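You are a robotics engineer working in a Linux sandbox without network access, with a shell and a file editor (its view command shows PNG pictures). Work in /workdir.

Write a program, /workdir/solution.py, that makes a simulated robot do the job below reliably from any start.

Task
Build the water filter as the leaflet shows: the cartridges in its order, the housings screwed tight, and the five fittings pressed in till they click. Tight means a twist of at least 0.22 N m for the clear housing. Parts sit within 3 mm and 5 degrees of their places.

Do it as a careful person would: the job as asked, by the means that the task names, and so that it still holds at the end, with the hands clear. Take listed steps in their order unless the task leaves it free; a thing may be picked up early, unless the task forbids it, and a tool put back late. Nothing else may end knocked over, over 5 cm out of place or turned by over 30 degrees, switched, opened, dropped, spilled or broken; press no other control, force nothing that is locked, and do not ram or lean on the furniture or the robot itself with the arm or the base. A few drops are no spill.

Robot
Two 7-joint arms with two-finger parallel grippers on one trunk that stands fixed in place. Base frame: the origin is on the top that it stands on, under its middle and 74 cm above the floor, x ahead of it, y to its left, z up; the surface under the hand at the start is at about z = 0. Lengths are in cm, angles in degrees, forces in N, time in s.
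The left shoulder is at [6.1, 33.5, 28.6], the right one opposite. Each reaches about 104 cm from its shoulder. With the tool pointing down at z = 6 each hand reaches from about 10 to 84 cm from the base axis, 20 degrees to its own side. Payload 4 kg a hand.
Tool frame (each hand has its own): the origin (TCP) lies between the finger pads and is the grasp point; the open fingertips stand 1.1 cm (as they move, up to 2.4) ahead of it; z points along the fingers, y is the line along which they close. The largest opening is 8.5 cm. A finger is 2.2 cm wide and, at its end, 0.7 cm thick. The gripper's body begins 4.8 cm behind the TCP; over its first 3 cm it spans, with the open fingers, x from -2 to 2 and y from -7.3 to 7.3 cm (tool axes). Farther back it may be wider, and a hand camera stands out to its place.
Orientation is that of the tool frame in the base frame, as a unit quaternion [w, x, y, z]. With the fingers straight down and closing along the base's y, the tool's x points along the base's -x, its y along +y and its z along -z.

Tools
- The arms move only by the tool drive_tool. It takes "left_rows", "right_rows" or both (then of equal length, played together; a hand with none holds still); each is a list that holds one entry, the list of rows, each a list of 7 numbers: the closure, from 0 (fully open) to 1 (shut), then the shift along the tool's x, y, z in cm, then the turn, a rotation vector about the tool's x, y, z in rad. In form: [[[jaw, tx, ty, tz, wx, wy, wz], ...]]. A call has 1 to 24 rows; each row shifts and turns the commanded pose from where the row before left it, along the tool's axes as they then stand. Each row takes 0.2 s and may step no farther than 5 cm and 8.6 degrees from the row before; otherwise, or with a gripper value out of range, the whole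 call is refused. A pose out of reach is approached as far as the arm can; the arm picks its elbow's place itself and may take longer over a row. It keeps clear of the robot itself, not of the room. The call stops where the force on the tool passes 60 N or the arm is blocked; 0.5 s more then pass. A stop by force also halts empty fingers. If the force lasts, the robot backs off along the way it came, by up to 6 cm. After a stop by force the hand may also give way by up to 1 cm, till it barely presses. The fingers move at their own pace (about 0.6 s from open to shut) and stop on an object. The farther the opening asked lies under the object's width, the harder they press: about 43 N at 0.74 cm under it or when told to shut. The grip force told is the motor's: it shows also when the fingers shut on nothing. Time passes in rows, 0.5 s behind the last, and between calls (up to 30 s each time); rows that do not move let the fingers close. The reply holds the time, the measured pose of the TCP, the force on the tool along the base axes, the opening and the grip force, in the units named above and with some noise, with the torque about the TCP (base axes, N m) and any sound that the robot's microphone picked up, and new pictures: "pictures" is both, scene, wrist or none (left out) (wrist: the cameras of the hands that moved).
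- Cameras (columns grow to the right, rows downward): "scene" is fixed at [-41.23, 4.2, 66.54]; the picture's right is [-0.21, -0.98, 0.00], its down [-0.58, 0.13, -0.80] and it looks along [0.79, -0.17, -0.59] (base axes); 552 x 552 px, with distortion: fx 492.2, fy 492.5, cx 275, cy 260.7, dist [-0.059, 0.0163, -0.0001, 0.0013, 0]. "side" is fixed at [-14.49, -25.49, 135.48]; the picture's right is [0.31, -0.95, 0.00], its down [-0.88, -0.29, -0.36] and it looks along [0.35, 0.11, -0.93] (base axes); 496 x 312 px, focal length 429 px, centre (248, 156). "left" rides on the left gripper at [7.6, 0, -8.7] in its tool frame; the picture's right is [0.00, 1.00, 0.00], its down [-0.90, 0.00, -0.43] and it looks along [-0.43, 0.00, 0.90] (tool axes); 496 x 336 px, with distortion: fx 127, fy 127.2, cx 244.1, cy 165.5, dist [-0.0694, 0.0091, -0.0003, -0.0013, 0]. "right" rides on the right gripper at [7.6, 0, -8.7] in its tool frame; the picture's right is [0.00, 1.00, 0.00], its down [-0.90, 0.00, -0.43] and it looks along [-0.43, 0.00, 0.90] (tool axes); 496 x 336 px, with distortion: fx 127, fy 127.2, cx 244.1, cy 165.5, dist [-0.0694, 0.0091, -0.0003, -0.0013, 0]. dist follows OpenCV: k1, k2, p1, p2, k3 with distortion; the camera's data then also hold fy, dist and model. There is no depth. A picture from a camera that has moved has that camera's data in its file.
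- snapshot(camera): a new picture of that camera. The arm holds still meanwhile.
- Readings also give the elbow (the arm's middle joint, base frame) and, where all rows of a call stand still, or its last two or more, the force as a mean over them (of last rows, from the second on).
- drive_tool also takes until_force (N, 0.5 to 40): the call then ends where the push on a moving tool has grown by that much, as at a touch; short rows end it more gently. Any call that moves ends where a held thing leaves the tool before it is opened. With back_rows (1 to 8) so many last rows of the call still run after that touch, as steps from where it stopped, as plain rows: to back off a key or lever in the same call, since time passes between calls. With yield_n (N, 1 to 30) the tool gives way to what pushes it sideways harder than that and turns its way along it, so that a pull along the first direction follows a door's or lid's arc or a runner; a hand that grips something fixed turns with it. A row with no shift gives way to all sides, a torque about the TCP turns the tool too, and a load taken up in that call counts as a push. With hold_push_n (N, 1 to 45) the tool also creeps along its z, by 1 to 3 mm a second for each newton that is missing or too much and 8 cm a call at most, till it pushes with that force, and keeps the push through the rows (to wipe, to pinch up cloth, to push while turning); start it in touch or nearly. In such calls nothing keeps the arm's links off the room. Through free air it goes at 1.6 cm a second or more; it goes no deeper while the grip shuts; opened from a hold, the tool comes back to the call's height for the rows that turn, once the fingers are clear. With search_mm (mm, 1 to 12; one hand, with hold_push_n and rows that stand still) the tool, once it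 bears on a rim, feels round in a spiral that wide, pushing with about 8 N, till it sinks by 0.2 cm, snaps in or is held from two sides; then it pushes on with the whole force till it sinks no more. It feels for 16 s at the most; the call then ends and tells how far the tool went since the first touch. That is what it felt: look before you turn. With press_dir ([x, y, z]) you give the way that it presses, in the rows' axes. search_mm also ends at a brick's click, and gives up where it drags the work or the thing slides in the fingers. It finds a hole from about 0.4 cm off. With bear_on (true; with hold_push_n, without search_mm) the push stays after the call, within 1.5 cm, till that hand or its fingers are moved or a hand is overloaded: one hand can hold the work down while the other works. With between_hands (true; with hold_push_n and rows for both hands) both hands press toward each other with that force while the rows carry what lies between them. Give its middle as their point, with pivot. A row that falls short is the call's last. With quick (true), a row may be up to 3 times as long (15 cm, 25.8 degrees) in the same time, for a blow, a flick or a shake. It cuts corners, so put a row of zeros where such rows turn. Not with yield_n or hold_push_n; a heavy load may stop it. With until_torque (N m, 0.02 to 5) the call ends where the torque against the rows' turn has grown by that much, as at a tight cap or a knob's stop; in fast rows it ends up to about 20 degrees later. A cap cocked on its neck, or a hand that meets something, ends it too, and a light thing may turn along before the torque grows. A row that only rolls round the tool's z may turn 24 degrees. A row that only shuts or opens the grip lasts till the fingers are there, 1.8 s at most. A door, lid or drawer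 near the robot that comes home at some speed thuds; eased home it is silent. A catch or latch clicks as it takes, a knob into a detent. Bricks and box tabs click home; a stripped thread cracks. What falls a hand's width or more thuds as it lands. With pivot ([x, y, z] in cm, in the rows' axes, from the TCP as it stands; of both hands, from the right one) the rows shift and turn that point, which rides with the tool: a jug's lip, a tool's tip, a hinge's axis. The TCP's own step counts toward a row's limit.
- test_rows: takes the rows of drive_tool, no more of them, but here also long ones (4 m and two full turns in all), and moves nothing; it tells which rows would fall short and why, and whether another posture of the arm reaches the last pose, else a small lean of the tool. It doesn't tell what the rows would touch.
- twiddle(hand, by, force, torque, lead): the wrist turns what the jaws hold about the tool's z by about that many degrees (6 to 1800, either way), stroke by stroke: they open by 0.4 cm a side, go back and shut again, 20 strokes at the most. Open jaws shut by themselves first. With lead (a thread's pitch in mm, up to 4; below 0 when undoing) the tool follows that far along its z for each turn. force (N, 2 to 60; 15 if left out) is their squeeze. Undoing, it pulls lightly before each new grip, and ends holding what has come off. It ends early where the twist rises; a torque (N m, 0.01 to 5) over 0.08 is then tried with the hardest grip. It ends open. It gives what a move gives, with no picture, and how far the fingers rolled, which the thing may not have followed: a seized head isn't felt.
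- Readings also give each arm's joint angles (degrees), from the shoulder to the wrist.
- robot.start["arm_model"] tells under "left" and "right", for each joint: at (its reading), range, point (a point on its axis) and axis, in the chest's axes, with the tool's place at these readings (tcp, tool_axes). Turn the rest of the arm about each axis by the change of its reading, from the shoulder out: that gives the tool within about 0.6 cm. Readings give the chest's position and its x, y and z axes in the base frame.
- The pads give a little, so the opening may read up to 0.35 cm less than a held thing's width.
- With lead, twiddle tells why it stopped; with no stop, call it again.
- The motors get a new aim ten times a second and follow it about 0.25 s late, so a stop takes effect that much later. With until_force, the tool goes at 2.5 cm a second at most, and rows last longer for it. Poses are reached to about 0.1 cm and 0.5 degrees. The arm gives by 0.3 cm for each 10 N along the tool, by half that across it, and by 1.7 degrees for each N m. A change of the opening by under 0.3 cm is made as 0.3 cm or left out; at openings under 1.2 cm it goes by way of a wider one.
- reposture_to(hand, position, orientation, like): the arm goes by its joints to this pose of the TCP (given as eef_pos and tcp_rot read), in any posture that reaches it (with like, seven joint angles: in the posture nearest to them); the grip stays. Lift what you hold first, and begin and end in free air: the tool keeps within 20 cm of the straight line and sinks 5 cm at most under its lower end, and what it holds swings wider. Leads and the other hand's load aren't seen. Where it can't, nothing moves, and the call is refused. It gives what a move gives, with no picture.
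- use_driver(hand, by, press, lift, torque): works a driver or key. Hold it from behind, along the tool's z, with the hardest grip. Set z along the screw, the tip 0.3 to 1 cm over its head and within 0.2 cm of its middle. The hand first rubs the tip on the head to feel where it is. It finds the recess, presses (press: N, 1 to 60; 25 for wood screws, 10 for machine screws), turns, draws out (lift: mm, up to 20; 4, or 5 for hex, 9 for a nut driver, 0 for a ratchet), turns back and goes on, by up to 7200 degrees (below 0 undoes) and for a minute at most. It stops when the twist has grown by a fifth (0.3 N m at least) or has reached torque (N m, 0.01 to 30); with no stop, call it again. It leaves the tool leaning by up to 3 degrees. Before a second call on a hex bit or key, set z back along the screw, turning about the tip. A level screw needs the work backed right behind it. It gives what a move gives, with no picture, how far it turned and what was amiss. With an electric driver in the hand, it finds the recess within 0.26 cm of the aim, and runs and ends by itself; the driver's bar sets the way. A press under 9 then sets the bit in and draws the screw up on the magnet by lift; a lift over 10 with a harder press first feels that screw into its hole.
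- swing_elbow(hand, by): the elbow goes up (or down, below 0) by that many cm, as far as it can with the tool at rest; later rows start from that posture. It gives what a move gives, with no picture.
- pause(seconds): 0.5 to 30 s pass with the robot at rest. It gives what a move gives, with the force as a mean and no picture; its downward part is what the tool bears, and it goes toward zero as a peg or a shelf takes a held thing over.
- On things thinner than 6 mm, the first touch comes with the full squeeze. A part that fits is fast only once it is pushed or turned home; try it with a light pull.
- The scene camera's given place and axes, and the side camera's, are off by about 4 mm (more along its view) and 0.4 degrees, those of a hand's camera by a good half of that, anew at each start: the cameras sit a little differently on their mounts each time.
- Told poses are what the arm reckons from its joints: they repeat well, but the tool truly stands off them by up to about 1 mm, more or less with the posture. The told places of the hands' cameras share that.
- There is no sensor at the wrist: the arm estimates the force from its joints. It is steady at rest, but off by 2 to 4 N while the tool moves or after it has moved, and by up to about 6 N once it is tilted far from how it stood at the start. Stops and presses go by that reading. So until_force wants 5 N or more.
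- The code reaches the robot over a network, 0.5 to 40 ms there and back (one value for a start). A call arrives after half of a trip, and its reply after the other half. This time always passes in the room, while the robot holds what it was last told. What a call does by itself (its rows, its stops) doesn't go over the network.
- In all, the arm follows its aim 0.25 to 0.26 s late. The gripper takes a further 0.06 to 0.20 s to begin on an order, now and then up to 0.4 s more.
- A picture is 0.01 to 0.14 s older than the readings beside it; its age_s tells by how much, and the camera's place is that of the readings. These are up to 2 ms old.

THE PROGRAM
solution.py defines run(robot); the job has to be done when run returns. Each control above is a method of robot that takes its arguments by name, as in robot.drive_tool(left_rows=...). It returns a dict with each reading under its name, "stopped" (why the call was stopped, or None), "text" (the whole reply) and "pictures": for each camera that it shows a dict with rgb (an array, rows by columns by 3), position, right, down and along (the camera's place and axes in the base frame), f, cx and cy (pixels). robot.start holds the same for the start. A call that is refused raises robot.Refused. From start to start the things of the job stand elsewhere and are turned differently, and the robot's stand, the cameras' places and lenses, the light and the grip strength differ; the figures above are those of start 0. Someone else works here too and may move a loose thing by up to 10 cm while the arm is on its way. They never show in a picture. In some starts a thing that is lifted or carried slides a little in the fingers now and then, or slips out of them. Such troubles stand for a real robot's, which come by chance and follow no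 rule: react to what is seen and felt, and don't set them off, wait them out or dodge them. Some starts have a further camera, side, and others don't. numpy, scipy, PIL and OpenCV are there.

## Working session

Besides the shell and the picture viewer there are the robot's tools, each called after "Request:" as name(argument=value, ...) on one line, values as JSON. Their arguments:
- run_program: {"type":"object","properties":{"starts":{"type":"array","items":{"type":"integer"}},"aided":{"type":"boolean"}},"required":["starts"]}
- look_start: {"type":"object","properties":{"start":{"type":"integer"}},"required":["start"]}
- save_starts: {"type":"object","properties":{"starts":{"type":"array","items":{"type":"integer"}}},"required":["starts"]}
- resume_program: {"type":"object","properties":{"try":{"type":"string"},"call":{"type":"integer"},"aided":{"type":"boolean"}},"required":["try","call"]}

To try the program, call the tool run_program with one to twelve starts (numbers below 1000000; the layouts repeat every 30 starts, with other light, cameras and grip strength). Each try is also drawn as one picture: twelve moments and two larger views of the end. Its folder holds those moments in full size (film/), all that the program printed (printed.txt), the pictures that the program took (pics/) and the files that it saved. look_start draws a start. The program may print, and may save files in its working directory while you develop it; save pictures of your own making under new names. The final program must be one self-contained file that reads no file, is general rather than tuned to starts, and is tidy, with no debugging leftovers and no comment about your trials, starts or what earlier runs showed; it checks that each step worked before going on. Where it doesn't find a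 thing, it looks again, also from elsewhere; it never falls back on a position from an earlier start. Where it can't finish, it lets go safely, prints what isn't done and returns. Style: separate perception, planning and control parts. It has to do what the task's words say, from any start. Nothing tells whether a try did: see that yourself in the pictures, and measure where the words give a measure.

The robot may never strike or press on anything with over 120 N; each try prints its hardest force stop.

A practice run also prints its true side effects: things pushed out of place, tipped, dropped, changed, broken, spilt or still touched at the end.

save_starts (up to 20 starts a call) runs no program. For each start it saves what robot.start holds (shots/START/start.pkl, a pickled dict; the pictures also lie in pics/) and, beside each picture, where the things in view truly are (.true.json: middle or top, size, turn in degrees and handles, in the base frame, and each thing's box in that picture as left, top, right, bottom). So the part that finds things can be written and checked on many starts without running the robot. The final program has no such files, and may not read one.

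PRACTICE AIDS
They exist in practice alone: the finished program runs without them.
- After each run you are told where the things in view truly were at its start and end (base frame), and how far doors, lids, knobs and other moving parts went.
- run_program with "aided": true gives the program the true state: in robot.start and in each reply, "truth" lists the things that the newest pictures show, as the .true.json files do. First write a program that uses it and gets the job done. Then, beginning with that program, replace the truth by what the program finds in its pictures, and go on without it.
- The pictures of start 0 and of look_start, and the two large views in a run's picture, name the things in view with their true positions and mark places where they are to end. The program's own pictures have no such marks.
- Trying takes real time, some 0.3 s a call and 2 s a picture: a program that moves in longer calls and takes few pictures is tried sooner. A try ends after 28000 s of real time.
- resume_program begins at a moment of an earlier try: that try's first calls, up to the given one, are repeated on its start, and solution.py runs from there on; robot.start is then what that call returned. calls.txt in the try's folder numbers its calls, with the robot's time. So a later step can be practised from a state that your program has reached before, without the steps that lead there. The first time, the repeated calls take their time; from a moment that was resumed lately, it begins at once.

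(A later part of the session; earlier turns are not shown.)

```bash
cd /workdir/dev; sed -n 18,115p src/d_perception.py; sed -n 339,455p src/d_perception.py; cat t72.py
```

```text
class View:
    """A picture with its camera, its colours measured against the bench and the robot masked out."""

    def __init__(self, picture, blockers, bench, camera=None):
        self.camera = camera
        axes = np.array([picture["right"], picture["down"], picture["along"]]).T
        self.told = self.frame = pose(picture["position"], Rotation.from_matrix(axes).as_matrix())
        self.focal = np.array([picture["f"], picture.get("fy", picture["f"])])
        self.centre = np.array([picture["cx"], picture["cy"]]) - 0.5
        self.dist = np.array(picture.get("dist", np.zeros(5)), float)
        rgb = picture["rgb"].astype(np.float32)
        self.size = np.array(rgb.shape[1::-1])
        self.depth = self._depth_of(blockers)
        grey = sample(rgb, self.project(bench)[self.sees(bench)])
        self.colour = rgb / np.maximum(np.median(grey if len(grey) > 30 else rgb.reshape(-1, 3), 0), 20)
        self.features = {}

    @property
    def eye(self):
        return self.frame[:3, 3]

    def project(self, points):
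        local = (points - self.eye) @ self.frame[:3, :3]
        z = np.maximum(local[..., 2], 0.25 * norm(local[..., :2]) + 1e-6)
        x, y = local[..., 0] / z, local[..., 1] / z
        k1, k2, p1, p2, k3 = self.dist
        r2 = x * x + y * y
        held = np.minimum(r2, 1.6 * dot(self.size / self.focal, self.size / self.focal) / 4)
        gain = 1 + held * (k1 + held * (k2 + held * k3))
        return np.stack([x * gain + 2 * p1 * x * y + p2 * (r2 + 2 * x * x),
                         y * gain + p1 * (r2 + 2 * y * y) + 2 * p2 * x * y], -1) * self.focal + self.centre

    def rays(self, pixels):
        flat = cv2.undistortPointsIter(((pixels - self.centre) / self.focal).reshape(-1, 1, 2), np.eye(3),
                                       self.dist, None, None, (cv2.TERM_CRITERIA_COUNT, 15, 0))[:, 0]
        return unit(np.c_[flat, np.ones(len(flat))]) @ self.frame[:3, :3].T

    def _depth_of(self, blockers):
        width, height = (self.size + 2) // 3
        rows, columns = grid(np.arange(height) * 3.0 + 1, np.arange(width) * 3.0 + 1)
        rays = self.rays(np.c_[columns, rows]).astype(np.float32)
        depth = np.full(len(rays), 999, np.float32)
        for *centre, radius in blockers:
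            line = np.array(centre) - self.eye
            if norm(line) > radius + 0.3:
                hit = rays @ unit(line).astype(np.float32) > np.sqrt(1 - (radius / norm(line)) ** 2)
                depth[hit] = np.minimum(depth[hit], norm(line))
        return cv2.erode(depth.reshape(height, width), np.ones((3, 3), np.uint8))

    def sees(self, points, pixels=None):
        pixels = self.project(points) if pixels is None else pixels
        inside = ((pixels > 2) & (pixels < self.size - 3)).all(-1)
        cell = (np.clip(pixels, 0, self.size - 1) / 3).astype(int)
        return inside & (norm(points - self.eye) < self.depth[cell[..., 1], cell[..., 0]])

    def scale(self, points):
        """Pixels to the cm at these points."""
        return self.focal[0] / np.maximum(norm(points - self.eye), 1)

    def feature(self, name):
        """A map of how much each pixel looks like one thing: 0 to 1, or -1 to 1 for light against dark."""
        if name not in self.features:
            self.features[name] = np.rint(self._feature(name) * 100).astype(np.int8)
        return self.features[name] * np.float32(0.01)

    def _feature(self, name):
        r, g, b = np.moveaxis(self.colour, -1, 0)
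        light = (r + g + b) / 3
        soft = light + 0.25
        if name == "red":
            return ramp(np.minimum(r - 2 * g + b, r - b) / soft, 0.12, 0.5)
        if name == "needle":
            return ramp((r - (g + b) / 2) / soft, -0.1, 0.5)
        if name == "green":
            return ramp((g - np.maximum(r, b)) / soft, 0.05, 0.25)
        if name == "blue":
            return ramp(np.minimum(b - r, 3 * (b - g)) / soft, 0.18, 0.45)
        if name == "warm":
            return ramp((r - b) / soft, 0.25, 0.5) * (1 - self.feature("red"))
        if name == "wood":
            return ramp((r - b) / soft, 0.14, 0.32) * (1 - self.feature("red"))
        plain = 1 - ramp(np.ptp(self.colour, axis=-1) / soft, 0.22, 0.45)
        if name == "white":
            return ramp(light, 1.15, 1.45) * plain
        if name == "black":
            return ramp(light, 0.72, 0.48) * plain
        if name == "light":
            return ramp(light, 0.6, 2.2)
        if name == "plain":
            return plain
        if name == "shine":
            return ramp(cv2.morphologyEx(light, cv2.MORPH_GRADIENT, np.ones((5, 5))), 0.15, 0.45) * plain
        if name == "dial":
            return self.feature("white") - self.feature("black")
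        around = cv2.medianBlur(np.clip(light * 100, 0, 255).astype(np.uint8), 25) / np.float32(100)
        contrast = (light - around) / (around + 0.1) * plain
        return np.clip(contrast / np.where(contrast > 0, 0.25, 0.5), -1, 1)

def best_views(views, point, count):
    """The views that show a point best: large, from above and not at the picture's edge."""
    merit = []
    for view in views:
        ray = unit(point - view.eye)
        merit.append(view.scale(point) * view.sees(point + np.array([EX, -EX, EY, -EY, 2 * EZ])).mean() ** 2
                     * abs(ray[2]) * ramp(ray @ view.frame[:3, 2], 0.4, 0.8))
    return [views[i] for i in np.argsort(merit)[::-1][:count] if merit[i] > 0.3 * max(merit)]


def likeness(shape, at, views):
    """The share of the shape's picture that has the colours it should have."""
    values = []
    inner = np.concatenate([shape.a + share * shape.length[:, None] * shape.axis for share in (0.2, 0.5, 0.8)])
    rims = shape.hull.reshape(len(shape.a), 2, 16, 3)
    middles = rims.mean(2, keepdims=True)
    rims = 0.3 * middles + 0.6 * rims + 0.1 * middles[:, ::-1]
    points = apply(at, np.concatenate([inner, rims.reshape(-1, 3)[::2]]))
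    for view in views:
        seen = points[view.sees(points)]
        eye = apply(inverse(at), view.eye)
        looks = shape.cast(eye, unit(apply(inverse(at), seen) - eye))[0]
        for name, look in LOOK.items():
            if look and (looks == look).any():
                values.append(sample(view.feature(LIKENESS.get(name, "plain")), view.project(seen[looks == look])))
    return float(np.concatenate(values).mean()) if values else 0.0


def scored(shape, at, views, *how, **more):
    """Fits a shape to the pictures. Gives its pose and a score from 0 to 1 for its edges and its colours."""
    at, support = fit(shape, at, views, *how, **more)
    return at, support * np.sqrt(likeness(shape, at, views))


def best_of(finds):
    return max(finds, key=lambda find: find[1])


def match(kind, at, views, slack, reaches=(4, 3, 2, 1.5)):
    """Fits a part to the pictures. The knob is tried with its corners turned in several ways."""
    if kind != "knob":
        on_edge = kind == "collar" and abs(at[2, 2]) < 0.6
        return scored(COLLAR_ON_EDGE if on_edge else SHAPES[kind], at, views, slack, reaches=reaches)
    spins = spun(np.arange(4) * 18 * DEG)
    slack = np.maximum(slack, [0, 0, 0.15 * (abs(at[2, 2]) < 0.99), 0, 0, 0.1])
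    finds = (scored(KNOB_WITH_CORNERS, at @ spin, views, slack, reaches=reaches) for spin in spins)
    return best_of((found @ inverse(spin), score) for (found, score), spin in zip(finds, spins))


def settle(kind, at, views):
    """Fits a part that rests on a level top."""
    return match(kind, at, views, [1, 1, 0, 0, 0, 0.3 * (abs(at[2, 2]) < 0.99)])


def leaning(kind, at, views):
    """Fits a part that may lean on something."""
    at, score = match(kind, at, views, [0.7, 0.7, 0.7, 0.3, 0.3, 0.3], (6, 4, 3, 2, 1.5))
    return at, score * (apply(at, SHAPES[kind].hull)[:, 2].min() > -0.4)


def propped(at, views):
    """The best fit for a tap whose body lies about here and whose spout may rest on something, and its score."""
    shape, body = SHAPES["tap"], apply(at, 2.4 * EZ)
    tilts, rolls = grid(np.array([93, 85, 77]) * DEG, np.arange(16) * np.pi / 8)
    guesses = pose(body, about(EZ, heading(at[:3, 2])) @ about(EY, tilts) @ about(EZ, rolls)) @ pose(-2.4 * EZ)
    guesses = guesses[apply(guesses, shape.hull)[..., 2].min(1) > body[2] - 1.9]
    finds = (scored(shape, guess, views, [0.5, 0.5, 0.05, 0.1, 0.1, 0.1], pivot=body)
             for guess in sorted(guesses, key=lambda guess: -likeness(shape, guess, views))[:4])
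    return best_of((at, 0.375 * score * (1 + max(view.sees(apply(at, SPOUT.hull)).mean() for view in views)))
                   for at, score in finds)


def grounded(at, views):
    """Fits a tap with its body on the bench, and its pipe too unless that rests on something."""
    shape, body = SHAPES["tap"], apply(at, 2.4 * EZ) * [1, 1, 0] + 1.27 * EZ
    at = pose(body, at[:3, :3]) @ pose(-2.4 * EZ)
    at = fit(shape, at, views, [0.5, 0.5, 0, 0.1, 0.1, 0.1], pivot=body, reaches=(6, 4, 3, 2, 1.5))[0]
    axes, body = about(EZ, heading(at[:3, 2])), apply(at, 2.4 * EZ)
    if at[2, 2] < 0:
        at = turned(at, swing(at[:3, 2], axes @ about(EY, RESTS["tap"][0][0] * DEG) @ EZ), body)
    return fit(shape, at, views, [0.3, 0.3, 0, 0.1, 0.1 * (at[2, 2] > 0), 0.05], axes, body, (3, 2, 1.5))[0]


def tumble(kind, at, views, spread=1.0):
    """The best fit near a pose for a part that may be leaning any way. Gives its pose and its score."""
    shape, random, finds = SHAPES[kind], np.random.default_rng(0), []
    for count, size in ((300, spread), (120, 0.4 * spread)):
        guesses = [shifted(turned(at, from_rotvec(size * random.normal(0, 0.5, 3)), apply(at, shape.middle)),
                           size * random.normal((0, 0, 0.5), 1.0)) for _ in range(count)]
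        guesses = [shifted(guess, max(0, -apply(guess, shape.hull)[:, 2].min()) * EZ) for guess in guesses]
        for guess in sorted(guesses, key=lambda guess: -likeness(shape, guess, views))[:count // 20] + [at]:
            finds.append(leaning(kind, guess, views))
        at, score = best_of(finds)
    return at, score


def search(kind, plan, floors, tries):
    """Poses at which a part may rest, with their scores, best first. A floor is a height and its cells."""
    found = []
    size = np.ptp(SHAPES[kind].hull, axis=0).max()
    for floor, allowed, rests in floors:
        for rest in rests if allowed.any() else ():
            angles = np.arange(0, 360, 360 if rest[0] % 180 == 0 else 7.5 if size > 6 else 30) * DEG
            scores, chosen = plan.best(part_template(kind, rest, floor), angles)
            scores[~allowed] = -9
            for i, cell in enumerate(plan.peaks(scores, tries, 2.5, max(0.06, 0.3 * scores.max()))):
                yaws = chosen[cell] + np.arange(8 if size < 5 and len(angles) > 1 and i == 0 else 1) * np.pi / 4
                guesses = pose(plan.points[cell] + floor * EZ, about(EZ, yaws)) @ rest_pose(kind, rest)
                views = best_views(plan.views, apply(guesses[0], SHAPES[kind].middle), 4)
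                if views:
                    found.append((*best_of(settle(kind, at, views) for at in guesses), views))
    found.sort(key=lambda find: -find[1])
    if kind == "tap":
        return sorted((propped(at, views) for at, _, views in found[:5]), key=lambda find: -find[1])
    return [find[:2] for find in found]


from t44 import *
from sol import *
import fake,time
def setup(run,k):
    w,seats=ck(run,k)
    c=pickle.load(open(sorted(glob.glob(f'/workdir/runs/{run}/ckpt/{k:02d}*'))[0],'rb'))
    r=fake.Fake(0); r.start.update(c['state']); rig=Rig(r)
    return w,seats,rig
if __name__=='__main__':
  for run in ('035_start35','035_start41','035_start40'):
    w,seats,rig=setup(run,19)
    t=w.loose('knob')[0]
    if run.endswith('40'): t.at=pose((9.57,-38,0),about(EZ,0))@rest_pose('knob',LYING)
    print(run,t.centre, np.degrees(lean(t.at)))
    sol_=w.solids(without=[t]); g=grips_of('knob'); src=stance_of(w,t); tg=seat_stance(w,seats[19])
    for n,s in (('src',src),('tg',tg)):
        m=best_move(rig.arms,sol_,g,s,s); print(' ',n,m and (m.hand,m.costs[:3],(s.at@m.tools[0])[:3,2],m.widths[0]))
        for h in HANDS:
            c=stance_costs(rig.arms[h],sol_,g,s); ok=np.isfinite(c).any(1)
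            p=np.degrees(np.arccos(-g.tools[ok,0,2,2])).round(); print('   ',h,sorted(set(zip(p.astype(int).tolist(),g.widths[ok].round(1).tolist()))))
    t0=time.time(); m=plan_move(rig.arms,w,t,seats[19]); print(' plan',m and (m.hand,m.costs[0],m.stopover),time.time()-t0)
```

```bash
cd /workdir/dev; cat src/fg_grips.py | sed -n 1,330p; cat src/k_run.py
```

```text
# ======================================================================================
# Planning: grips and moves
# ======================================================================================

MOST_TILT, AWKWARD = 63 * DEG, 24.0
LIFT, HOVER, SPREAD = 4.5, 2.0, 2.2


@dataclass
class Grips:
    """Tool poses in a part's frame and their costs, by grip and by azimuth round the part.

    For each grip also the width between the pads and the opening with which the fingers come and go.
    """
    tools: np.ndarray
    costs: np.ndarray
    widths: np.ndarray
    openings: np.ndarray

    def __getitem__(self, index):
        return Grips(*(values[index] for values in vars(self).values()))

    def __add__(self, more):
        return Grips(*map(np.concatenate, zip(vars(self).values(), vars(more).values())))


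@dataclass
class Stance:
    """A pose of a part, the height that fingertips must stay above, and how far it rises to be clear.

    With some slack the fingers may brush what stands next to it.
    """
    at: np.ndarray
    floor: float
    rise: float = LIFT
    tilt: float = MOST_TILT
    faces: int = 0
    slack: float = 0.0


@dataclass
class Move:
    """Ways in which one hand can take a part, best first. Without a stop-over the part goes to its seat."""
    hand: str
    tools: np.ndarray
    costs: np.ndarray
    widths: np.ndarray
    openings: np.ndarray
    stopover: Stance = None


def pitched(pitches):
    return about(EY, pitches) @ DOWN


def all_round(tips, rotation, costs, widths, openings, count=24):
    """Grips from the places of the fingertips and the tool's rotation, repeated round the part's axis."""
    tools = pose(tips - tip_reach(widths)[:, None] * rotation[..., 2], rotation)
    tools = spun(np.arange(count) * 2 * np.pi / count) @ tools[:, None]
    return Grips(tools, np.tile(costs[:, None], count), widths, openings)


def on_edge(point, pitches):
    """Places of the fingertips' middle that put their lowest edge on a point."""
    return point + (PAD_HALF_WIDTH * np.sign(pitches))[:, None] * pitched(pitches)[..., 0]


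def end_grips(length, count):
    """Grips from end to end, with which a lying part can be got out of a corner."""
    sides, depths = grid((-90 * DEG, 90 * DEG), (0.3, 0.6))
    rotation, widths = about(EX, sides) @ DOWN, np.full(4, length)
    return all_round(length / 2 * EZ + depths[:, None] * rotation[..., 2], rotation, 12 - depths, widths,
                     widths + SPREAD, count)


def fitting_round(kind, grips):
    """The grips, without those in which the hand would meet the part anywhere but with its pads."""
    part = [Drums(BULKS[kind], np.eye(4))]
    count = None if kind == "tap" else 1
    for width in np.unique(grips.widths):
        body = np.concatenate([finger_balls(width + 0.6)]
                              + [hand_balls(width + SPREAD) + [0, 0, -back, 0.15] for back in (0, 3)])
        alike = np.flatnonzero(grips.widths == width)
        for batch in np.array_split(alike, len(alike) // 40 + 1):
            room = gaps(part, moved(grips.tools[batch, :count], body), 0.1, False).min(-1)
            grips.costs[batch] += np.where(room > 0, 0, np.inf)
    return grips[np.isfinite(grips.costs).any(1)]


@lru_cache(None)
def grips_of(kind):
    """All grips across a part's axis in which a stretch of one of its drums lies well on the pads."""
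    if kind == "seal":
        pitches = np.arange(-3, 4) * 12 * DEG
        tips = on_edge(np.array([0, 2.64, 0.04]), pitches) - np.outer(np.sign(pitches), 0.5 * DOWN[0])
        return all_round(tips, pitched(pitches), 8 * np.abs(pitches), np.full(7, 0.65), np.full(7, SPREAD))
    shape = BULKS[kind]
    top = shape.hull[:, 2].max()
    pitches, heights, depths = grid(np.arange(-10, 11) * 15 * DEG, np.arange(0.1, top, max(0.12, top / 36)),
                                    (-0.3, -0.15, 0, 0.12, 0.25, 0.45, 0.7, 1.1, 1.8))
    rotation = pitched(pitches)
    tips = heights[:, None] * EZ + depths[:, None] * rotation[..., 2]
    finger = apply(pose(tips, rotation), balls(np.linspace(-1.2, 1.2, 13), [0], np.arange(-4.1, 0.15, 0.2), 0)[:, :3])
    half = np.sqrt(np.maximum(shape.girth(finger[..., 2]) ** 2 - finger[..., 0] ** 2, 0)).max(1)
    axis = np.arange(0.025, top, 0.05)
    x, _, z = np.moveaxis(apply(inverse(pose(tips, rotation)), np.outer(axis, EZ)), -1, 0)
    bite = np.minimum(PAD_HALF_WIDTH - np.abs(x), np.minimum(-z, z + PAD_LENGTH))
    contact = (bite > 0.05) & (shape.girth(axis) > np.maximum(half[:, None] - 0.01, 0))
    hold, bite = np.clip(0.05 * contact.sum(1), 0.01, 2.4), (bite * contact).max(1)
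    lever = np.abs(contact @ axis / np.maximum(contact.sum(1), 1) - top / 2) * np.abs(np.sin(pitches))
    costs = 2.5 / hold + 3 * np.maximum(0.8 - bite, 0) + 0.4 * lever + 0.2 * depths
    widths = 2 * (shape.girth(axis) * contact).max(1)
    good = (hold > 0.45) & (bite > 0.25) & ((kind != "housing") | (widths < 4) | (np.abs(pitches) > 25 * DEG))
    count = 10 if kind == "knob" else 24
    grips = all_round(tips[good], rotation[good], costs[good], widths[good], widths[good] + SPREAD, count)
    if kind == "knob":
        flat_or_corner = np.outer(grips.widths > 2.5, np.resize([1, -1], count))
        grips.tools = grips.tools @ pose(0.15 * flat_or_corner[..., None] * EY)
    if kind in PORTS and kind != "tap":
        grips += end_grips(top, count)
    return fitting_round(kind, grips)


@lru_cache(None)
def presses_of(kind):
    """Tool poses that put the fingertips where a part is pressed: on its top, its ring or its shoulder."""
    height, opening = {"seal": (0.5, 5.15), "tap": (3.6, 1.3)}.get(kind, (SHAPES[kind].hull[:, 2].max(), 0.0))
    pitches = np.array([-55, -45, -35, 35, 45, 55] if kind == "tap" else [-36, -24, -12, 0, 12, 24, 36]) * DEG
    openings = np.full(len(pitches), opening)
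    grips = all_round(on_edge(height * EZ, pitches), pitched(pitches), 4 * np.abs(pitches), openings, openings)
    if kind == "tap":
        raised = moved(shifted(grips.tools, 0.4 * EZ), hand_balls(opening))
        grips.costs[gaps([Drums(SHAPES[kind], np.eye(4))], raised, 0.5, False).min(-1) < 0.2] = np.inf
    return grips


def pokes():
    """Tool poses that put the shut fingertips on one side of a seal, just outside its socket."""
    rolls, flips = grid(np.array([0, -12, 12, -24, 24]) * DEG, (0, np.pi))
    rotation, shut = about(EX, rolls) @ DOWN @ about(EZ, flips), np.zeros(len(flips))
    tips = (2.52 + PAD_HALF_WIDTH) * EX + np.outer(0.7 * np.abs(np.sin(rolls)), EZ)
    return all_round(tips, rotation, shut, shut, shut, 1)


def spout_grips():
    """Grips from above on the bend of the tap's spout."""
    pitches, flips = grid(np.arange(-2, 3) * 20 * DEG, (0, np.pi))
    rotation, widths = pitched(pitches) @ about(EZ, flips), np.full(len(flips), 2 * SPOUT.radius[0])
    return all_round(SPOUT.a[2] + 1.4 * rotation[..., 2], rotation, np.abs(pitches), widths, widths + 3.4, 1)


def fingertips():
    """Tool poses that put the shut fingertips on a point."""
    pitches, shut = np.array([-55, -40, -20, 0, 20, 40, 55]) * DEG, np.zeros(7)
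    return all_round(on_edge(np.zeros(3), pitches), pitched(pitches), 6 * np.abs(pitches), shut, shut, 12)


def way_out(tools, widths):
    """The tool drawn back along its fingers till they are clear of the part."""
    return tools @ pose(np.multiply.outer(-4.0 - widths / 2, EZ))


def rough_costs(grips, stance):
    """What each grip costs on a part in this stance, as far as its tilt and its fingertips' height tell."""
    tools = stance.at @ grips.tools
    x, y, z, height = np.moveaxis(tools[..., 2, :], -1, 0)
    tilt = np.arccos(np.clip(-z, -1, 1))
    spare = (height + z * tip_reach(grips.widths)[:, None] - PAD_HALF_WIDTH * np.abs(x)
             - (grips.openings[:, None] / 2 + 0.7) * np.abs(y) - stance.floor)
    costs = grips.costs / 2 + 2.5 * tilt ** 2 + 10 * np.abs(y) + 4 * np.maximum(0.25 - spare, 0)
    return np.where((tilt < stance.tilt) & (spare > 0), costs, np.inf)


def stance_costs(arm, solids, grips, stance):
    """What each grip costs an arm on a part in this stance; infinite where the hand can't come, stand and go."""
    costs = rough_costs(grips, stance)
    tools = stance.at @ grips.tools
    stops = np.stack([tools, shifted(tools, stance.rise * EZ), way_out(tools, grips.widths[:, None])], 2)
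    own = solids + [Balls(arm.column, 0.5)]
    fingers = len(finger_balls(0))
    for opening in np.unique(grips.openings):
        live = np.isfinite(costs) & (grips.openings == opening)[:, None]
        body = moved(stops[live], hand_balls(opening))
        near = gaps(own, body[..., :fingers, :], 1.0, False).min((1, 2), initial=1)
        far = gaps(own, body[..., fingers:, :], 2.0).min((1, 2), initial=2)
        closeness = 2 * (1 - near) + 6 * np.maximum(0.5 - near, 0) + 14 * np.maximum(-near, 0) + 1.5 * (2 - far)
        costs[live] += np.where((near > 0.05 - stance.slack) & (far > 0.5 - stance.slack / 4), closeness, np.inf)
    live = np.isfinite(costs)
    costs[live] += reach_cost(arm, solids, stops[live]).max(1, initial=0)
    return costs


def facing_cost(faces, angle):
    miss = np.abs(wrap(faces * angle)) / max(faces, 1)
    return 5 * (miss > 2 * DEG) + 3 * miss


def shortlist(grips, source, target):
    """For each pitch, width and azimuth the best grip and one elsewhere on the part, each also with less spread."""
    rough = rough_costs(grips, source) + rough_costs(grips, target).min(1, keepdims=True)
    family = np.unique(np.c_[grips.tools[:, 0, :3, 2], grips.widths].round(2), axis=0, return_inverse=True)[1].ravel()
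    places, chosen = grips.tools[:, 0, :3, 3], set()
    for kin in (np.flatnonzero(family == f) for f in range(family.max() + 1)):
        costs = rough[kin]
        for _ in range(2):
            best = costs.argmin(0)
            chosen |= set(kin[best[np.isfinite(costs.min(0))]])
            costs = np.where(cdist(places[kin], places[kin[best]]) > 0.8, costs, np.inf)
    grips = grips[np.tile(np.array(sorted(chosen), int), 2)]
    grips.openings[len(chosen):] -= 1.3
    grips.costs[len(chosen):] += 2.5
    return grips


def best_move(arms, solids, grips, source, target):
    """The cheapest way to take a part from one stance to another in one grip, or None."""
    grips, best = shortlist(grips, source, target), None
    count = grips.costs.shape[1]
    turns = facing_cost(target.faces, np.subtract.outer(np.arange(count), np.arange(count)) * 2 * np.pi / count)
    for hand, arm in arms.items():
        near = solids + [Balls(a.column, 0.5) for a in arms.values() if a is not arm]
        costs = stance_costs(arm, near, grips, source)
        live = np.isfinite(costs).any(1)
        costs[live] += (stance_costs(arm, near, grips[live], target)[:, None] + turns).min(2, initial=np.inf)
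        g, a = np.unravel_index(np.argsort(costs, None)[:min(20, np.isfinite(costs).sum())], costs.shape)
        if len(g) and (best is None or costs[g[0], a[0]] < best.costs[0]):
            best = Move(hand, grips.tools[g, a], costs[g, a], grips.widths[g], grips.openings[g])
    return best


def free_spots(world, solids, arms, near, size, count):
    """Places on the bench with room round them that these arms reach with ease."""
    cells = box_points(BENCH_LOW + 7, BENCH_HIGH - 7, 2.5)
    points = apply(world.room, np.c_[cells, np.zeros(len(cells))])
    room = np.min([gaps(solids, np.c_[points + z * EZ, np.zeros(len(points))], 16, False) for z in (1, 8)], 0)
    room = np.minimum(room, gaps(world.walls(), np.c_[points, np.full(len(points), 9)], 16, False)) - size / 2
    costs = 0.7 * np.maximum(9 - room, 0) + 0.02 * norm(points - near) + np.where(room > 2.5, 0, np.inf)
    for arm in arms:
        costs += 0.4 * np.maximum(np.abs(norm((points - arm.shoulder)[:, :2]) - 46) - 8, 0) + 2 * arm.backward(points)
    spots = []
    while len(spots) < count and np.isfinite(costs.min()):
        spots.append(points[costs.argmin()])
        costs[norm(points - spots[-1]) < 9] = np.inf
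    return spots


def rests_on_the_way(kind):
    """The ways in which a part can be set down, the safer and handier one first."""
    if kind in (*STANDING, "housing"):
        return [UPRIGHT, LYING]
    if kind == "tap":
        return RESTS[kind][:1]
    natural = next(rest for rest in RESTS[kind] if rest != UPRIGHT)
    return [natural, UPRIGHT] + [LYING] * (natural != LYING)


def stopovers(world, solids, arms, thing, rest, count=3):
    """Stances on the bench for these arms. A lying part has its top toward one side of the first arm."""
    size = np.ptp(thing.shape.hull, axis=0)
    drop = 0.3 * (size[2] < 5 and thing.kind not in STANDING)
    for spot in free_spots(world, solids, arms, thing.centre, size[0] if rest == UPRIGHT else size[2], count):
        for yaw in [0] if rest == UPRIGHT else heading(arms[0].shoulder - spot) + np.array([50, -50, 110, -110]) * DEG:
            yield Stance(pose(spot + drop * EZ, about(EZ, yaw)) @ rest_pose(thing.kind, rest), floor_for(thing.kind, 0))


def floor_for(kind, level):
    return level if kind == "seal" else level + 0.1


def stance_of(world, thing):
    """How a part stands now, with the rim or port that it may be standing on."""
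    low, fitting = max(apply(thing.at, thing.shape.hull)[:, 2].min(), 0), FITS[thing.kind]
    places = np.array([PORTS[thing.kind]] if thing.kind in PORTS else SOCKETS)
    if norm(places - apply(inverse(world.manifold), thing.centre)[:2]).min() < 2.5 and lean(thing.at) < 20 * DEG:
        floor = max(floor_for(thing.kind, low), fitting.fingers)
        return Stance(thing.at, floor, max(LIFT, fitting.entry + HOVER - low))
    return Stance(thing.at, floor_for(thing.kind, low))


def seat_stance(world, seat):
    fitting = FITS[seat.kind]
    return Stance(world.pose_of(seat, fitting.release), fitting.fingers, fitting.entry + HOVER - fitting.release,
                  DEG if seat.kind == "housing" else MOST_TILT, FACES.get(seat.kind, 0))


def plan_move(arms, world, thing, seat, direct_only=False):
    """A move to the seat, or else to a stop-over. Fingers may brush other things only where nothing else works."""
    solids, grips, target = world.solids(without=[thing]), grips_of(thing.kind), seat_stance(world, seat)
    moves = []
    for slack in (0.0, 0.6, 1.2):
        source = replace(stance_of(world, thing), slack=slack)
        move = best_move(arms, solids, grips, source, target)
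        if move and move.costs[0] < AWKWARD:
            return move
        if direct_only:
            return None
        moves += filter(None, (move, move_to_stopover(arms, world, thing, source, target)))
        if any(move.costs[0] < 2.2 * AWKWARD for move in moves):
            break
    return min(moves, key=lambda move: move.costs[0], default=None)


def move_to_stopover(arms, world, thing, source, target):
    """The best move to a stance from which the seat can be reached, if need be by way of an upright stance."""
    solids, grips = world.solids(without=[thing]), grips_of(thing.kind)
    around = solids + [Balls(arm.column) for arm in arms.values()]
    takers, bringers = ([arms[move.hand]] if move else []
                        for move in (best_move(arms, solids, grips, stance, stance) for stance in (source, target)))
    teams = [takers] if takers == bringers else [bringers + takers, takers]
    goals, offers = [(0.0, target)], []
    for rest in rests_on_the_way(thing.kind) if takers else []:
        onward = []
        for stance in (s for team in teams for s in stopovers(world, around, team, thing, rest)):
            first = best_move(arms, solids, grips, source, stance)
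            if first or rest == UPRIGHT:
                seconds = ((cost, best_move(arms, solids, grips, stance, goal)) for cost, goal in goals)
                onward.append((next((cost + move.costs[0] for cost, move in seconds if move), 99), stance))
            if first and norm(stance.at - source.at).max() > 1:
                offers.append(replace(first, costs=first.costs + onward[-1][0], stopover=stance))
            if sum(offer.costs[0] < 2 * AWKWARD for offer in offers) > (1 if rest == UPRIGHT else 3):
                break
        if any(offer.costs[0] < AWKWARD + 4 for offer in offers):
            break
        goals += sorted(onward, key=lambda goal: goal[0])[:1]
    return min(offers, key=lambda offer: offer.costs[0], default=None)


def strokes(solids, thing):
    """Where fingertips on top of a low part begin and end a stroke that draws it into the open; the best first."""
    shape, ways = BULKS[thing.kind], direction(np.arange(12) * 30 * DEG)
# ======================================================================================
# The job
# ======================================================================================

def first_look(rig):
    """The manifold's pose, from the pictures of the start or else from new ones with the hands raised."""
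    views = [rig.view(camera, picture) for camera, picture in rig.robot.start["pictures"].items()]
    for _ in range(3):
        at, score = find_manifold(views)
        LOG(f"manifold score {score:.2f}")  #DBG
        if score > 0.35:
            return at
        for hand in HANDS:
            rig.line(hand, turned(shifted(rig.tool(hand), 5 * EZ), about(EZ, -0.8), rig.tool(hand)[:3, 3]))
        views = [rig.view(camera) for camera in rig.robot.start["pictures"]]
    raise Trouble("the manifold can't be found")


def run(robot):
    rig, seats = Rig(robot), []
    try:
        world = World(first_look(rig), Balls(np.concatenate([arm.column for arm in rig.arms.values()])))
        pilot = Pilot(rig, world)
        scout = Scout(rig, pilot, world)
        builder = Builder(rig, pilot, scout, world)
        scout.survey(scout.calibrate_cameras())
        seats = seats_in_order(scout.read_leaflet())
        for seat in seats:
            builder.install(seat)
            if seat.thing is None and seat.kind not in PORTS:
                break
        builder.finish()
    except Trouble as trouble:
        print(f"Stopped: {trouble}.")
    undone = [seat.name for seat in seats if not seat.done] if seats else ["the whole filter"]
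    print(f"Not done: {', '.join(undone)}." if undone else "The filter is built.")
```

```bash
cd /workdir/runs/041_start89; ls pics | head -30; cat pics/133_left.json; grep -n "seal\|SOCKET" /workdir/dev/src/b_models.py; ls /workdir/shots | head -100 | tr '\n' ' '
```

```text
000_left.json
000_left.png
000_right.json
000_right.png
000_scene.json
000_scene.png
000_side.json
000_side.png
004_left.json
004_left.png
006_left.json
006_left.png
009_left.json
009_left.png
011_left.json
011_left.png
015_right.json
015_right.png
018_right.json
018_right.png
021_right.json
021_right.png
026_right.json
026_right.png
029_right.json
029_right.png
032_right.json
032_right.png
035_right.json
035_right.png
{"position": [28.32, 0.82, 25.44], "right": [-0.5052, -0.8631, -0.0011], "down": [-0.7796, 0.4558, 0.4294], "along": [-0.3701, 0.2178, -0.9032], "f": 127.0, "cx": 244.1, "cy": 165.5, "fy": 127.2, "dist": [-0.0694, 0.0091, -0.0003, -0.0013, 0], "model": "radial", "age_s": 0.042}150:    "seal": Shape(pipe(2.75 * direction(np.arange(17) * np.pi / 8) + 0.25 * EZ, 0.25, "red")),
171:KIT = {"housing": 3, "tube": 3, "seal": 3, "orange": 1, "black": 1, "white": 1, "gauge": 1, "knob": 1, "plug": 1,
177:    "tube": [UPRIGHT, LYING], "seal": [UPRIGHT], "collar": [UPRIGHT, LYING],
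184:STANDING = ("tube", "seal", "collar", *CARTRIDGES)
195:PLATE_TOP, PORT_TOP, SOCKET_TOP, PIN_TOP = 2.8, 4.2, 4.4, 4.8
196:SOCKETS = [(-8.8, 0.0), (0.0, 0.0), (8.8, 0.0)]
209:    return [drum(PLATE_TOP, SOCKET_TOP, 2.4, "none", at=at, bore=2.11, inside="soot"),
214:MANIFOLD = Shape(sum([port_drums(*port) for port in PORTS.items()] + [socket_drums(at) for at in SOCKETS], []))
215:SOCKET = Shape(socket_drums())
217:SEATED = {"seal": Shape(SHAPES["seal"].drums + [drum(0, SOCKET_TOP - PLATE_TOP, 2.4, "none")]),
218:          "tube": Shape(SHAPES["tube"].drums + [drum(0, SOCKET_TOP - PLATE_TOP, 2.4, "none", bore=2.11)]),
239:    "seal": Fitting(SOCKET, PIN_TOP, 5.8, SOCKET_TOP + 0.2, PLATE_TOP, SOCKET_TOP + 0.15),
240:    "tube": Fitting(SOCKET, PIN_TOP, 4.0, PLATE_TOP, PLATE_TOP, PIN_TOP),
255:RACKS = {"seal": np.array([24.6, 6.2, 1.6]), "spare": np.array([26.0, 5.6, 2.2]), "tube": np.array([15.0, 4.4, 1.2])}
0 1 10 11 12 13 14 15 16 17 18 19 2 20 21 22 23 24 25 26 27 28 29 3 4 5 6 7 8 9 
```

```bash
cd /workdir/dev; grep -n "def view" -A22 src/g_rig.py; sed -n 185,208p src/d_perception.py; sed -n 232,252p src/b_models.py; sed -n 280,316p src/j_builder.py; cat t44.py | head -40; cat fake.py | head -60
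```

```text
58:    def view(self, camera, picture=None, load=None):
59-        picture = picture or self.call("snapshot", camera=camera)["pictures"][camera]
60-        blockers = [MAST_FOOT, MAST_POLE]
61-        for hand in HANDS:
62-            body = self.body(hand)
63-            blockers += [self.arms[hand].column, body[:-len(CAMERA_BODY)] if hand == camera else body]
64-        if load is not None:
65-            eye = np.r_[picture["position"], 0]
66-            blockers.append(eye + (load - eye) * (1 + 1.5 * load[:, 3] / norm((load - eye)[:, :3]))[:, None])
67-        view = View(picture, np.concatenate(blockers), self.bench, camera)
68-        view.frame = view.told @ self.mounts.get(camera, np.eye(4))
69-        return view
70-
71-    def drive(self, hand, poses, opening=None, **options):
72-        """Plays a chain of poses that begins at the tool's, one row for each step. Gives the last reply."""
73-        if opening is not None:
74-            self.asked[hand] = float(np.clip(opening, 0, FULL_OPENING))
75-        steps = inverse(poses[:-1]) @ poses[1:]
76-        rows = np.c_[np.full(len(steps), 1 - self.asked[hand] / FULL_OPENING), steps[:, :3, 3],
77-                     to_rotvec(steps[:, :3, :3])]
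78-        for part in np.array_split(rows, -(-len(rows) // 24)):
79-            reply = self.call("drive_tool", **{f"{hand}_rows": [part.tolist()]}, **options)
80-            if reply["stopped"]:
def calibrate(shape, at, views, mounts):
    """Finds the manifold's pose and how each hand camera sits on its mount, from views all round it."""
    names = list(mounts)
    slack = np.r_[[5, 5, 0.03, 1e-4, 1e-4, 1], np.tile([0.25, 0.25, 0.5] + [0.005] * 3, len(names))]
    spent = np.zeros(len(slack))
    for reach in (4, 3, 2, 1.5, 1.5):
        blocks = []
        for view in views:
            view.frame = view.told @ mounts[view.camera]
            points, gradients, offsets, strengths = measure_edges(shape, at, view, reach)
            rows = np.zeros((len(points), len(slack)))
            first = 6 + 6 * names.index(view.camera)
            rows[:, :6] = motion_rows(points, gradients, at)
            rows[:, first:first + 6] = -motion_rows(points, gradients, view.frame)
            blocks.append((rows, offsets, 0.3 * strengths))
        step = robust_step(*(np.concatenate(x) for x in zip(*blocks)), slack, spent, reach)
        spent += step
        at = nudge(at, step[:6]) @ at
        for name, part in zip(names, step[6:].reshape(-1, 6)):
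            mounts[name] = mounts[name] @ nudge(np.eye(4), part)
    for view in views:
        view.frame = view.told @ mounts[view.camera]
    return at

    drop: float
    release: float
    home: float
    fingers: float


FITS = {
    "seal": Fitting(SOCKET, PIN_TOP, 5.8, SOCKET_TOP + 0.2, PLATE_TOP, SOCKET_TOP + 0.15),
    "tube": Fitting(SOCKET, PIN_TOP, 4.0, PLATE_TOP, PLATE_TOP, PIN_TOP),
    "collar": Fitting(TUBE_END, TUBE_TOP, 11.0, CARTRIDGE_TOP, CARTRIDGE_TOP, CARTRIDGE_TOP + 0.15),
    "housing": Fitting(None, TUBE_TOP, 4.9, 4.1, 3.3, 12.9),
    **{name: Fitting(TUBE_END, TUBE_TOP, 5.5, PLATE_TOP, PLATE_TOP, PIN_TOP + 0.5) for name in CARTRIDGES},
    **{name: Fitting(Shape(port_drums(name)), PORT_TOP, 3.85, 3.55, 3.0, PORT_TOP + 0.1) for name in PORTS},
}

# Parts that aren't round, with the number of equal ways in which they can face.
FACES = {"gauge": 1, "knob": 5, "tap": 1}
# The gauge's needle at rest, the angle between the ticks of its scale, and angles all round.
NEEDLE, TICK, AROUND = -135 * DEG, 27 * DEG, np.arange(120) * 3 * DEG

# The bench in the manifold's frame. The leaflet's frame lies at the middle of its lower edge.
        same, support = fit(shape, at, [view], [0, sideways, 0, 0, 0, 0], tool[:3, :3], pads, (2, 1.5))
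        slid, better = same, support
        for reaches in ((2.5, 1.5), (7, 4, 2.5, 1.5)):
            found, met = fit(shape, same, [view], [0.15, 0, 0.6, 0, 0.15, 0], tool[:3, :3], pads, reaches)
            slid, better = (found, met) if met > 1.35 * better + 0.05 else (slid, better)
        change = inverse(tool @ pose(apply(inverse(tool), pads))) @ slid @ inverse(at) @ tool @ pose(apply(inverse(tool), pads))  #DBG
        LOG(f"    in hand {support:.2f} free {better:.2f} change {change[:3, 3]} pitch {np.degrees(to_rotvec(change[:3, :3])[1]):.1f} width {self.rig.opening(hand)}")  #DBG
        pilot.in_hand[hand] = inverse(tool) @ slid

    def insert(self, hand, seat):
        """Measures the seat, lines the held part up over it and lowers it in."""
        rig, pilot, scout, world = self.rig, self.pilot, self.scout, self.world
        thing, fitting = pilot.held[hand], FITS[seat.kind]
        self.clicks_before, self.pressed_along, seat.doubted = rig.clicks, np.zeros(3), False
        for _ in range(3):
            views = scout.pair(world.pose_of(seat, fitting.entry)[:3, 3], 16, (hand,))
            self.check_grip(hand, views[-1])
            scout.track_manifold(views)
            if seat.covers:
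                self.inspect(seat.covers, views)
            opening = self.carry(hand, seat_stance(world, seat))
            views.append(pilot.view(hand))
            self.check_grip(hand, views[-1])
            if scout.track_manifold(views[-1:]) < 0.6:
                break
        scout.track_manifold(views)
        self.thread_on(hand, seat, scout.mouth(seat, views))
        seat.thing, thing.built, thing.at = thing, True, pilot.held_pose(hand)
        if seat.kind != "housing":
            self.let_go(hand, self.widths[hand], opening)

    def thread_on(self, hand, seat, mouth):
        """Lowers the held part through its seat's mouth to where it is let go."""
        rig, fitting, foot = self.rig, FITS[seat.kind], lambda: self.pilot.held_pose(hand)[:3, 3]
        bottom = fitting.home + 0.3 if seat.kind in PORTS else fitting.release - 0.3
        rig.line(hand, self.squared_up(hand, pose(mouth + (fitting.entry + 1.4) * EZ)))
        for height in (fitting.entry + 0.9, fitting.entry + 0.4):
from tv import *
import devlog,sys
def ck(run,k):
    c=pickle.load(open(sorted(glob.glob(f'/workdir/runs/{run}/ckpt/{k:02d}_*'))[0],'rb')); return devlog.unpack(vars(sol),c)
if __name__=='__main__':
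    # run ckpt kind views...
    run=sys.argv[1]; w,seats=ck(run,int(sys.argv[2])); t=[t for t in w.things if t.kind==sys.argv[3]][0]
    print(np.degrees(w.spin_of(t)))
    sheet('a',[label(crop(runview(run,int(i)),t.shape,t.at,330,1.4),i) for i in sys.argv[4:]],4)
"""kinematic stand-in for the robot, to test planning offline"""
from tv import *
class Fake:
    class Refused(Exception): pass
    def __init__(s,start):
        s.start=load(start); s.q={h:np.radians(s.start[h+'_joint angles']) for h in HANDS}; s.w={h:8.5 for h in HANDS}; s.t=0; s.hold={h:0 for h in HANDS}
    def reply(s):
        r={'t':s.t,'stopped':None,'text':''}
        for h in HANDS:
            T=ARMS[h].forward(s.q[h]); x,y,z,w=Rotation.from_matrix(T[:3,:3]).as_quat()
            r.update({h+'_eef_pos':T[:3,3].round(2).tolist(),h+'_tcp_rot':[w,x,y,z],h+'_joint angles':np.degrees(s.q[h]).tolist(),h+'_gripper_width':max(s.w[h],s.hold[h]),h+'_force':[0,0,0],h+'_wrist_torque':[0,0,0]})
        return r
    def drive_tool(s,**k):
        for h in HANDS:
            if h+'_rows' in k:
                T=ARMS[h].forward(s.q[h])
                for row in k[h+'_rows'][0]:
                    assert norm(np.array(row[1:4]))<5 and (norm(np.array(row[4:]))<8.6*DEG or norm(np.array(row[1:6]))<1e-6)
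                    T0=T
                    for f in (.5,1):
                        T=T0@pose(np.array(row[1:4])*f,from_rotvec(np.array(row[4:])*f)); s.q[h]=np.clip(ARMS[h].follow(s.q[h],T,3)[0],*ARMS[h].limits.T)
                    s.w[h]=8.5*(1-row[0]); s.t+=.2
        s.t+=.5; return s.reply()
    def swing_elbow(s,hand,by):
        a=ARMS[hand]; q=s.q[hand]; s.q[hand]=np.clip(a.solve(a.forward(q),np.zeros(()),False,q[5]<0),*a.limits.T); s.t+=3; return s.reply()
    def reposture_to(s,hand,position,orientation,like): s.q[hand]=np.radians(like); s.t+=8; return s.reply()
    def snapshot(s,camera):
        p=dict(s.start['pictures'][camera])
        if camera in HANDS:
            T=ARMS[camera].forward(s.q[camera]); p.update(position=apply(T,CAMERA_AT),right=T[:3,1],down=T[:3,:3]@[-.903,0,-.43],along=T[:3,:3]@[-.43,0,.903])
        return {'pictures':{camera:p}}
```

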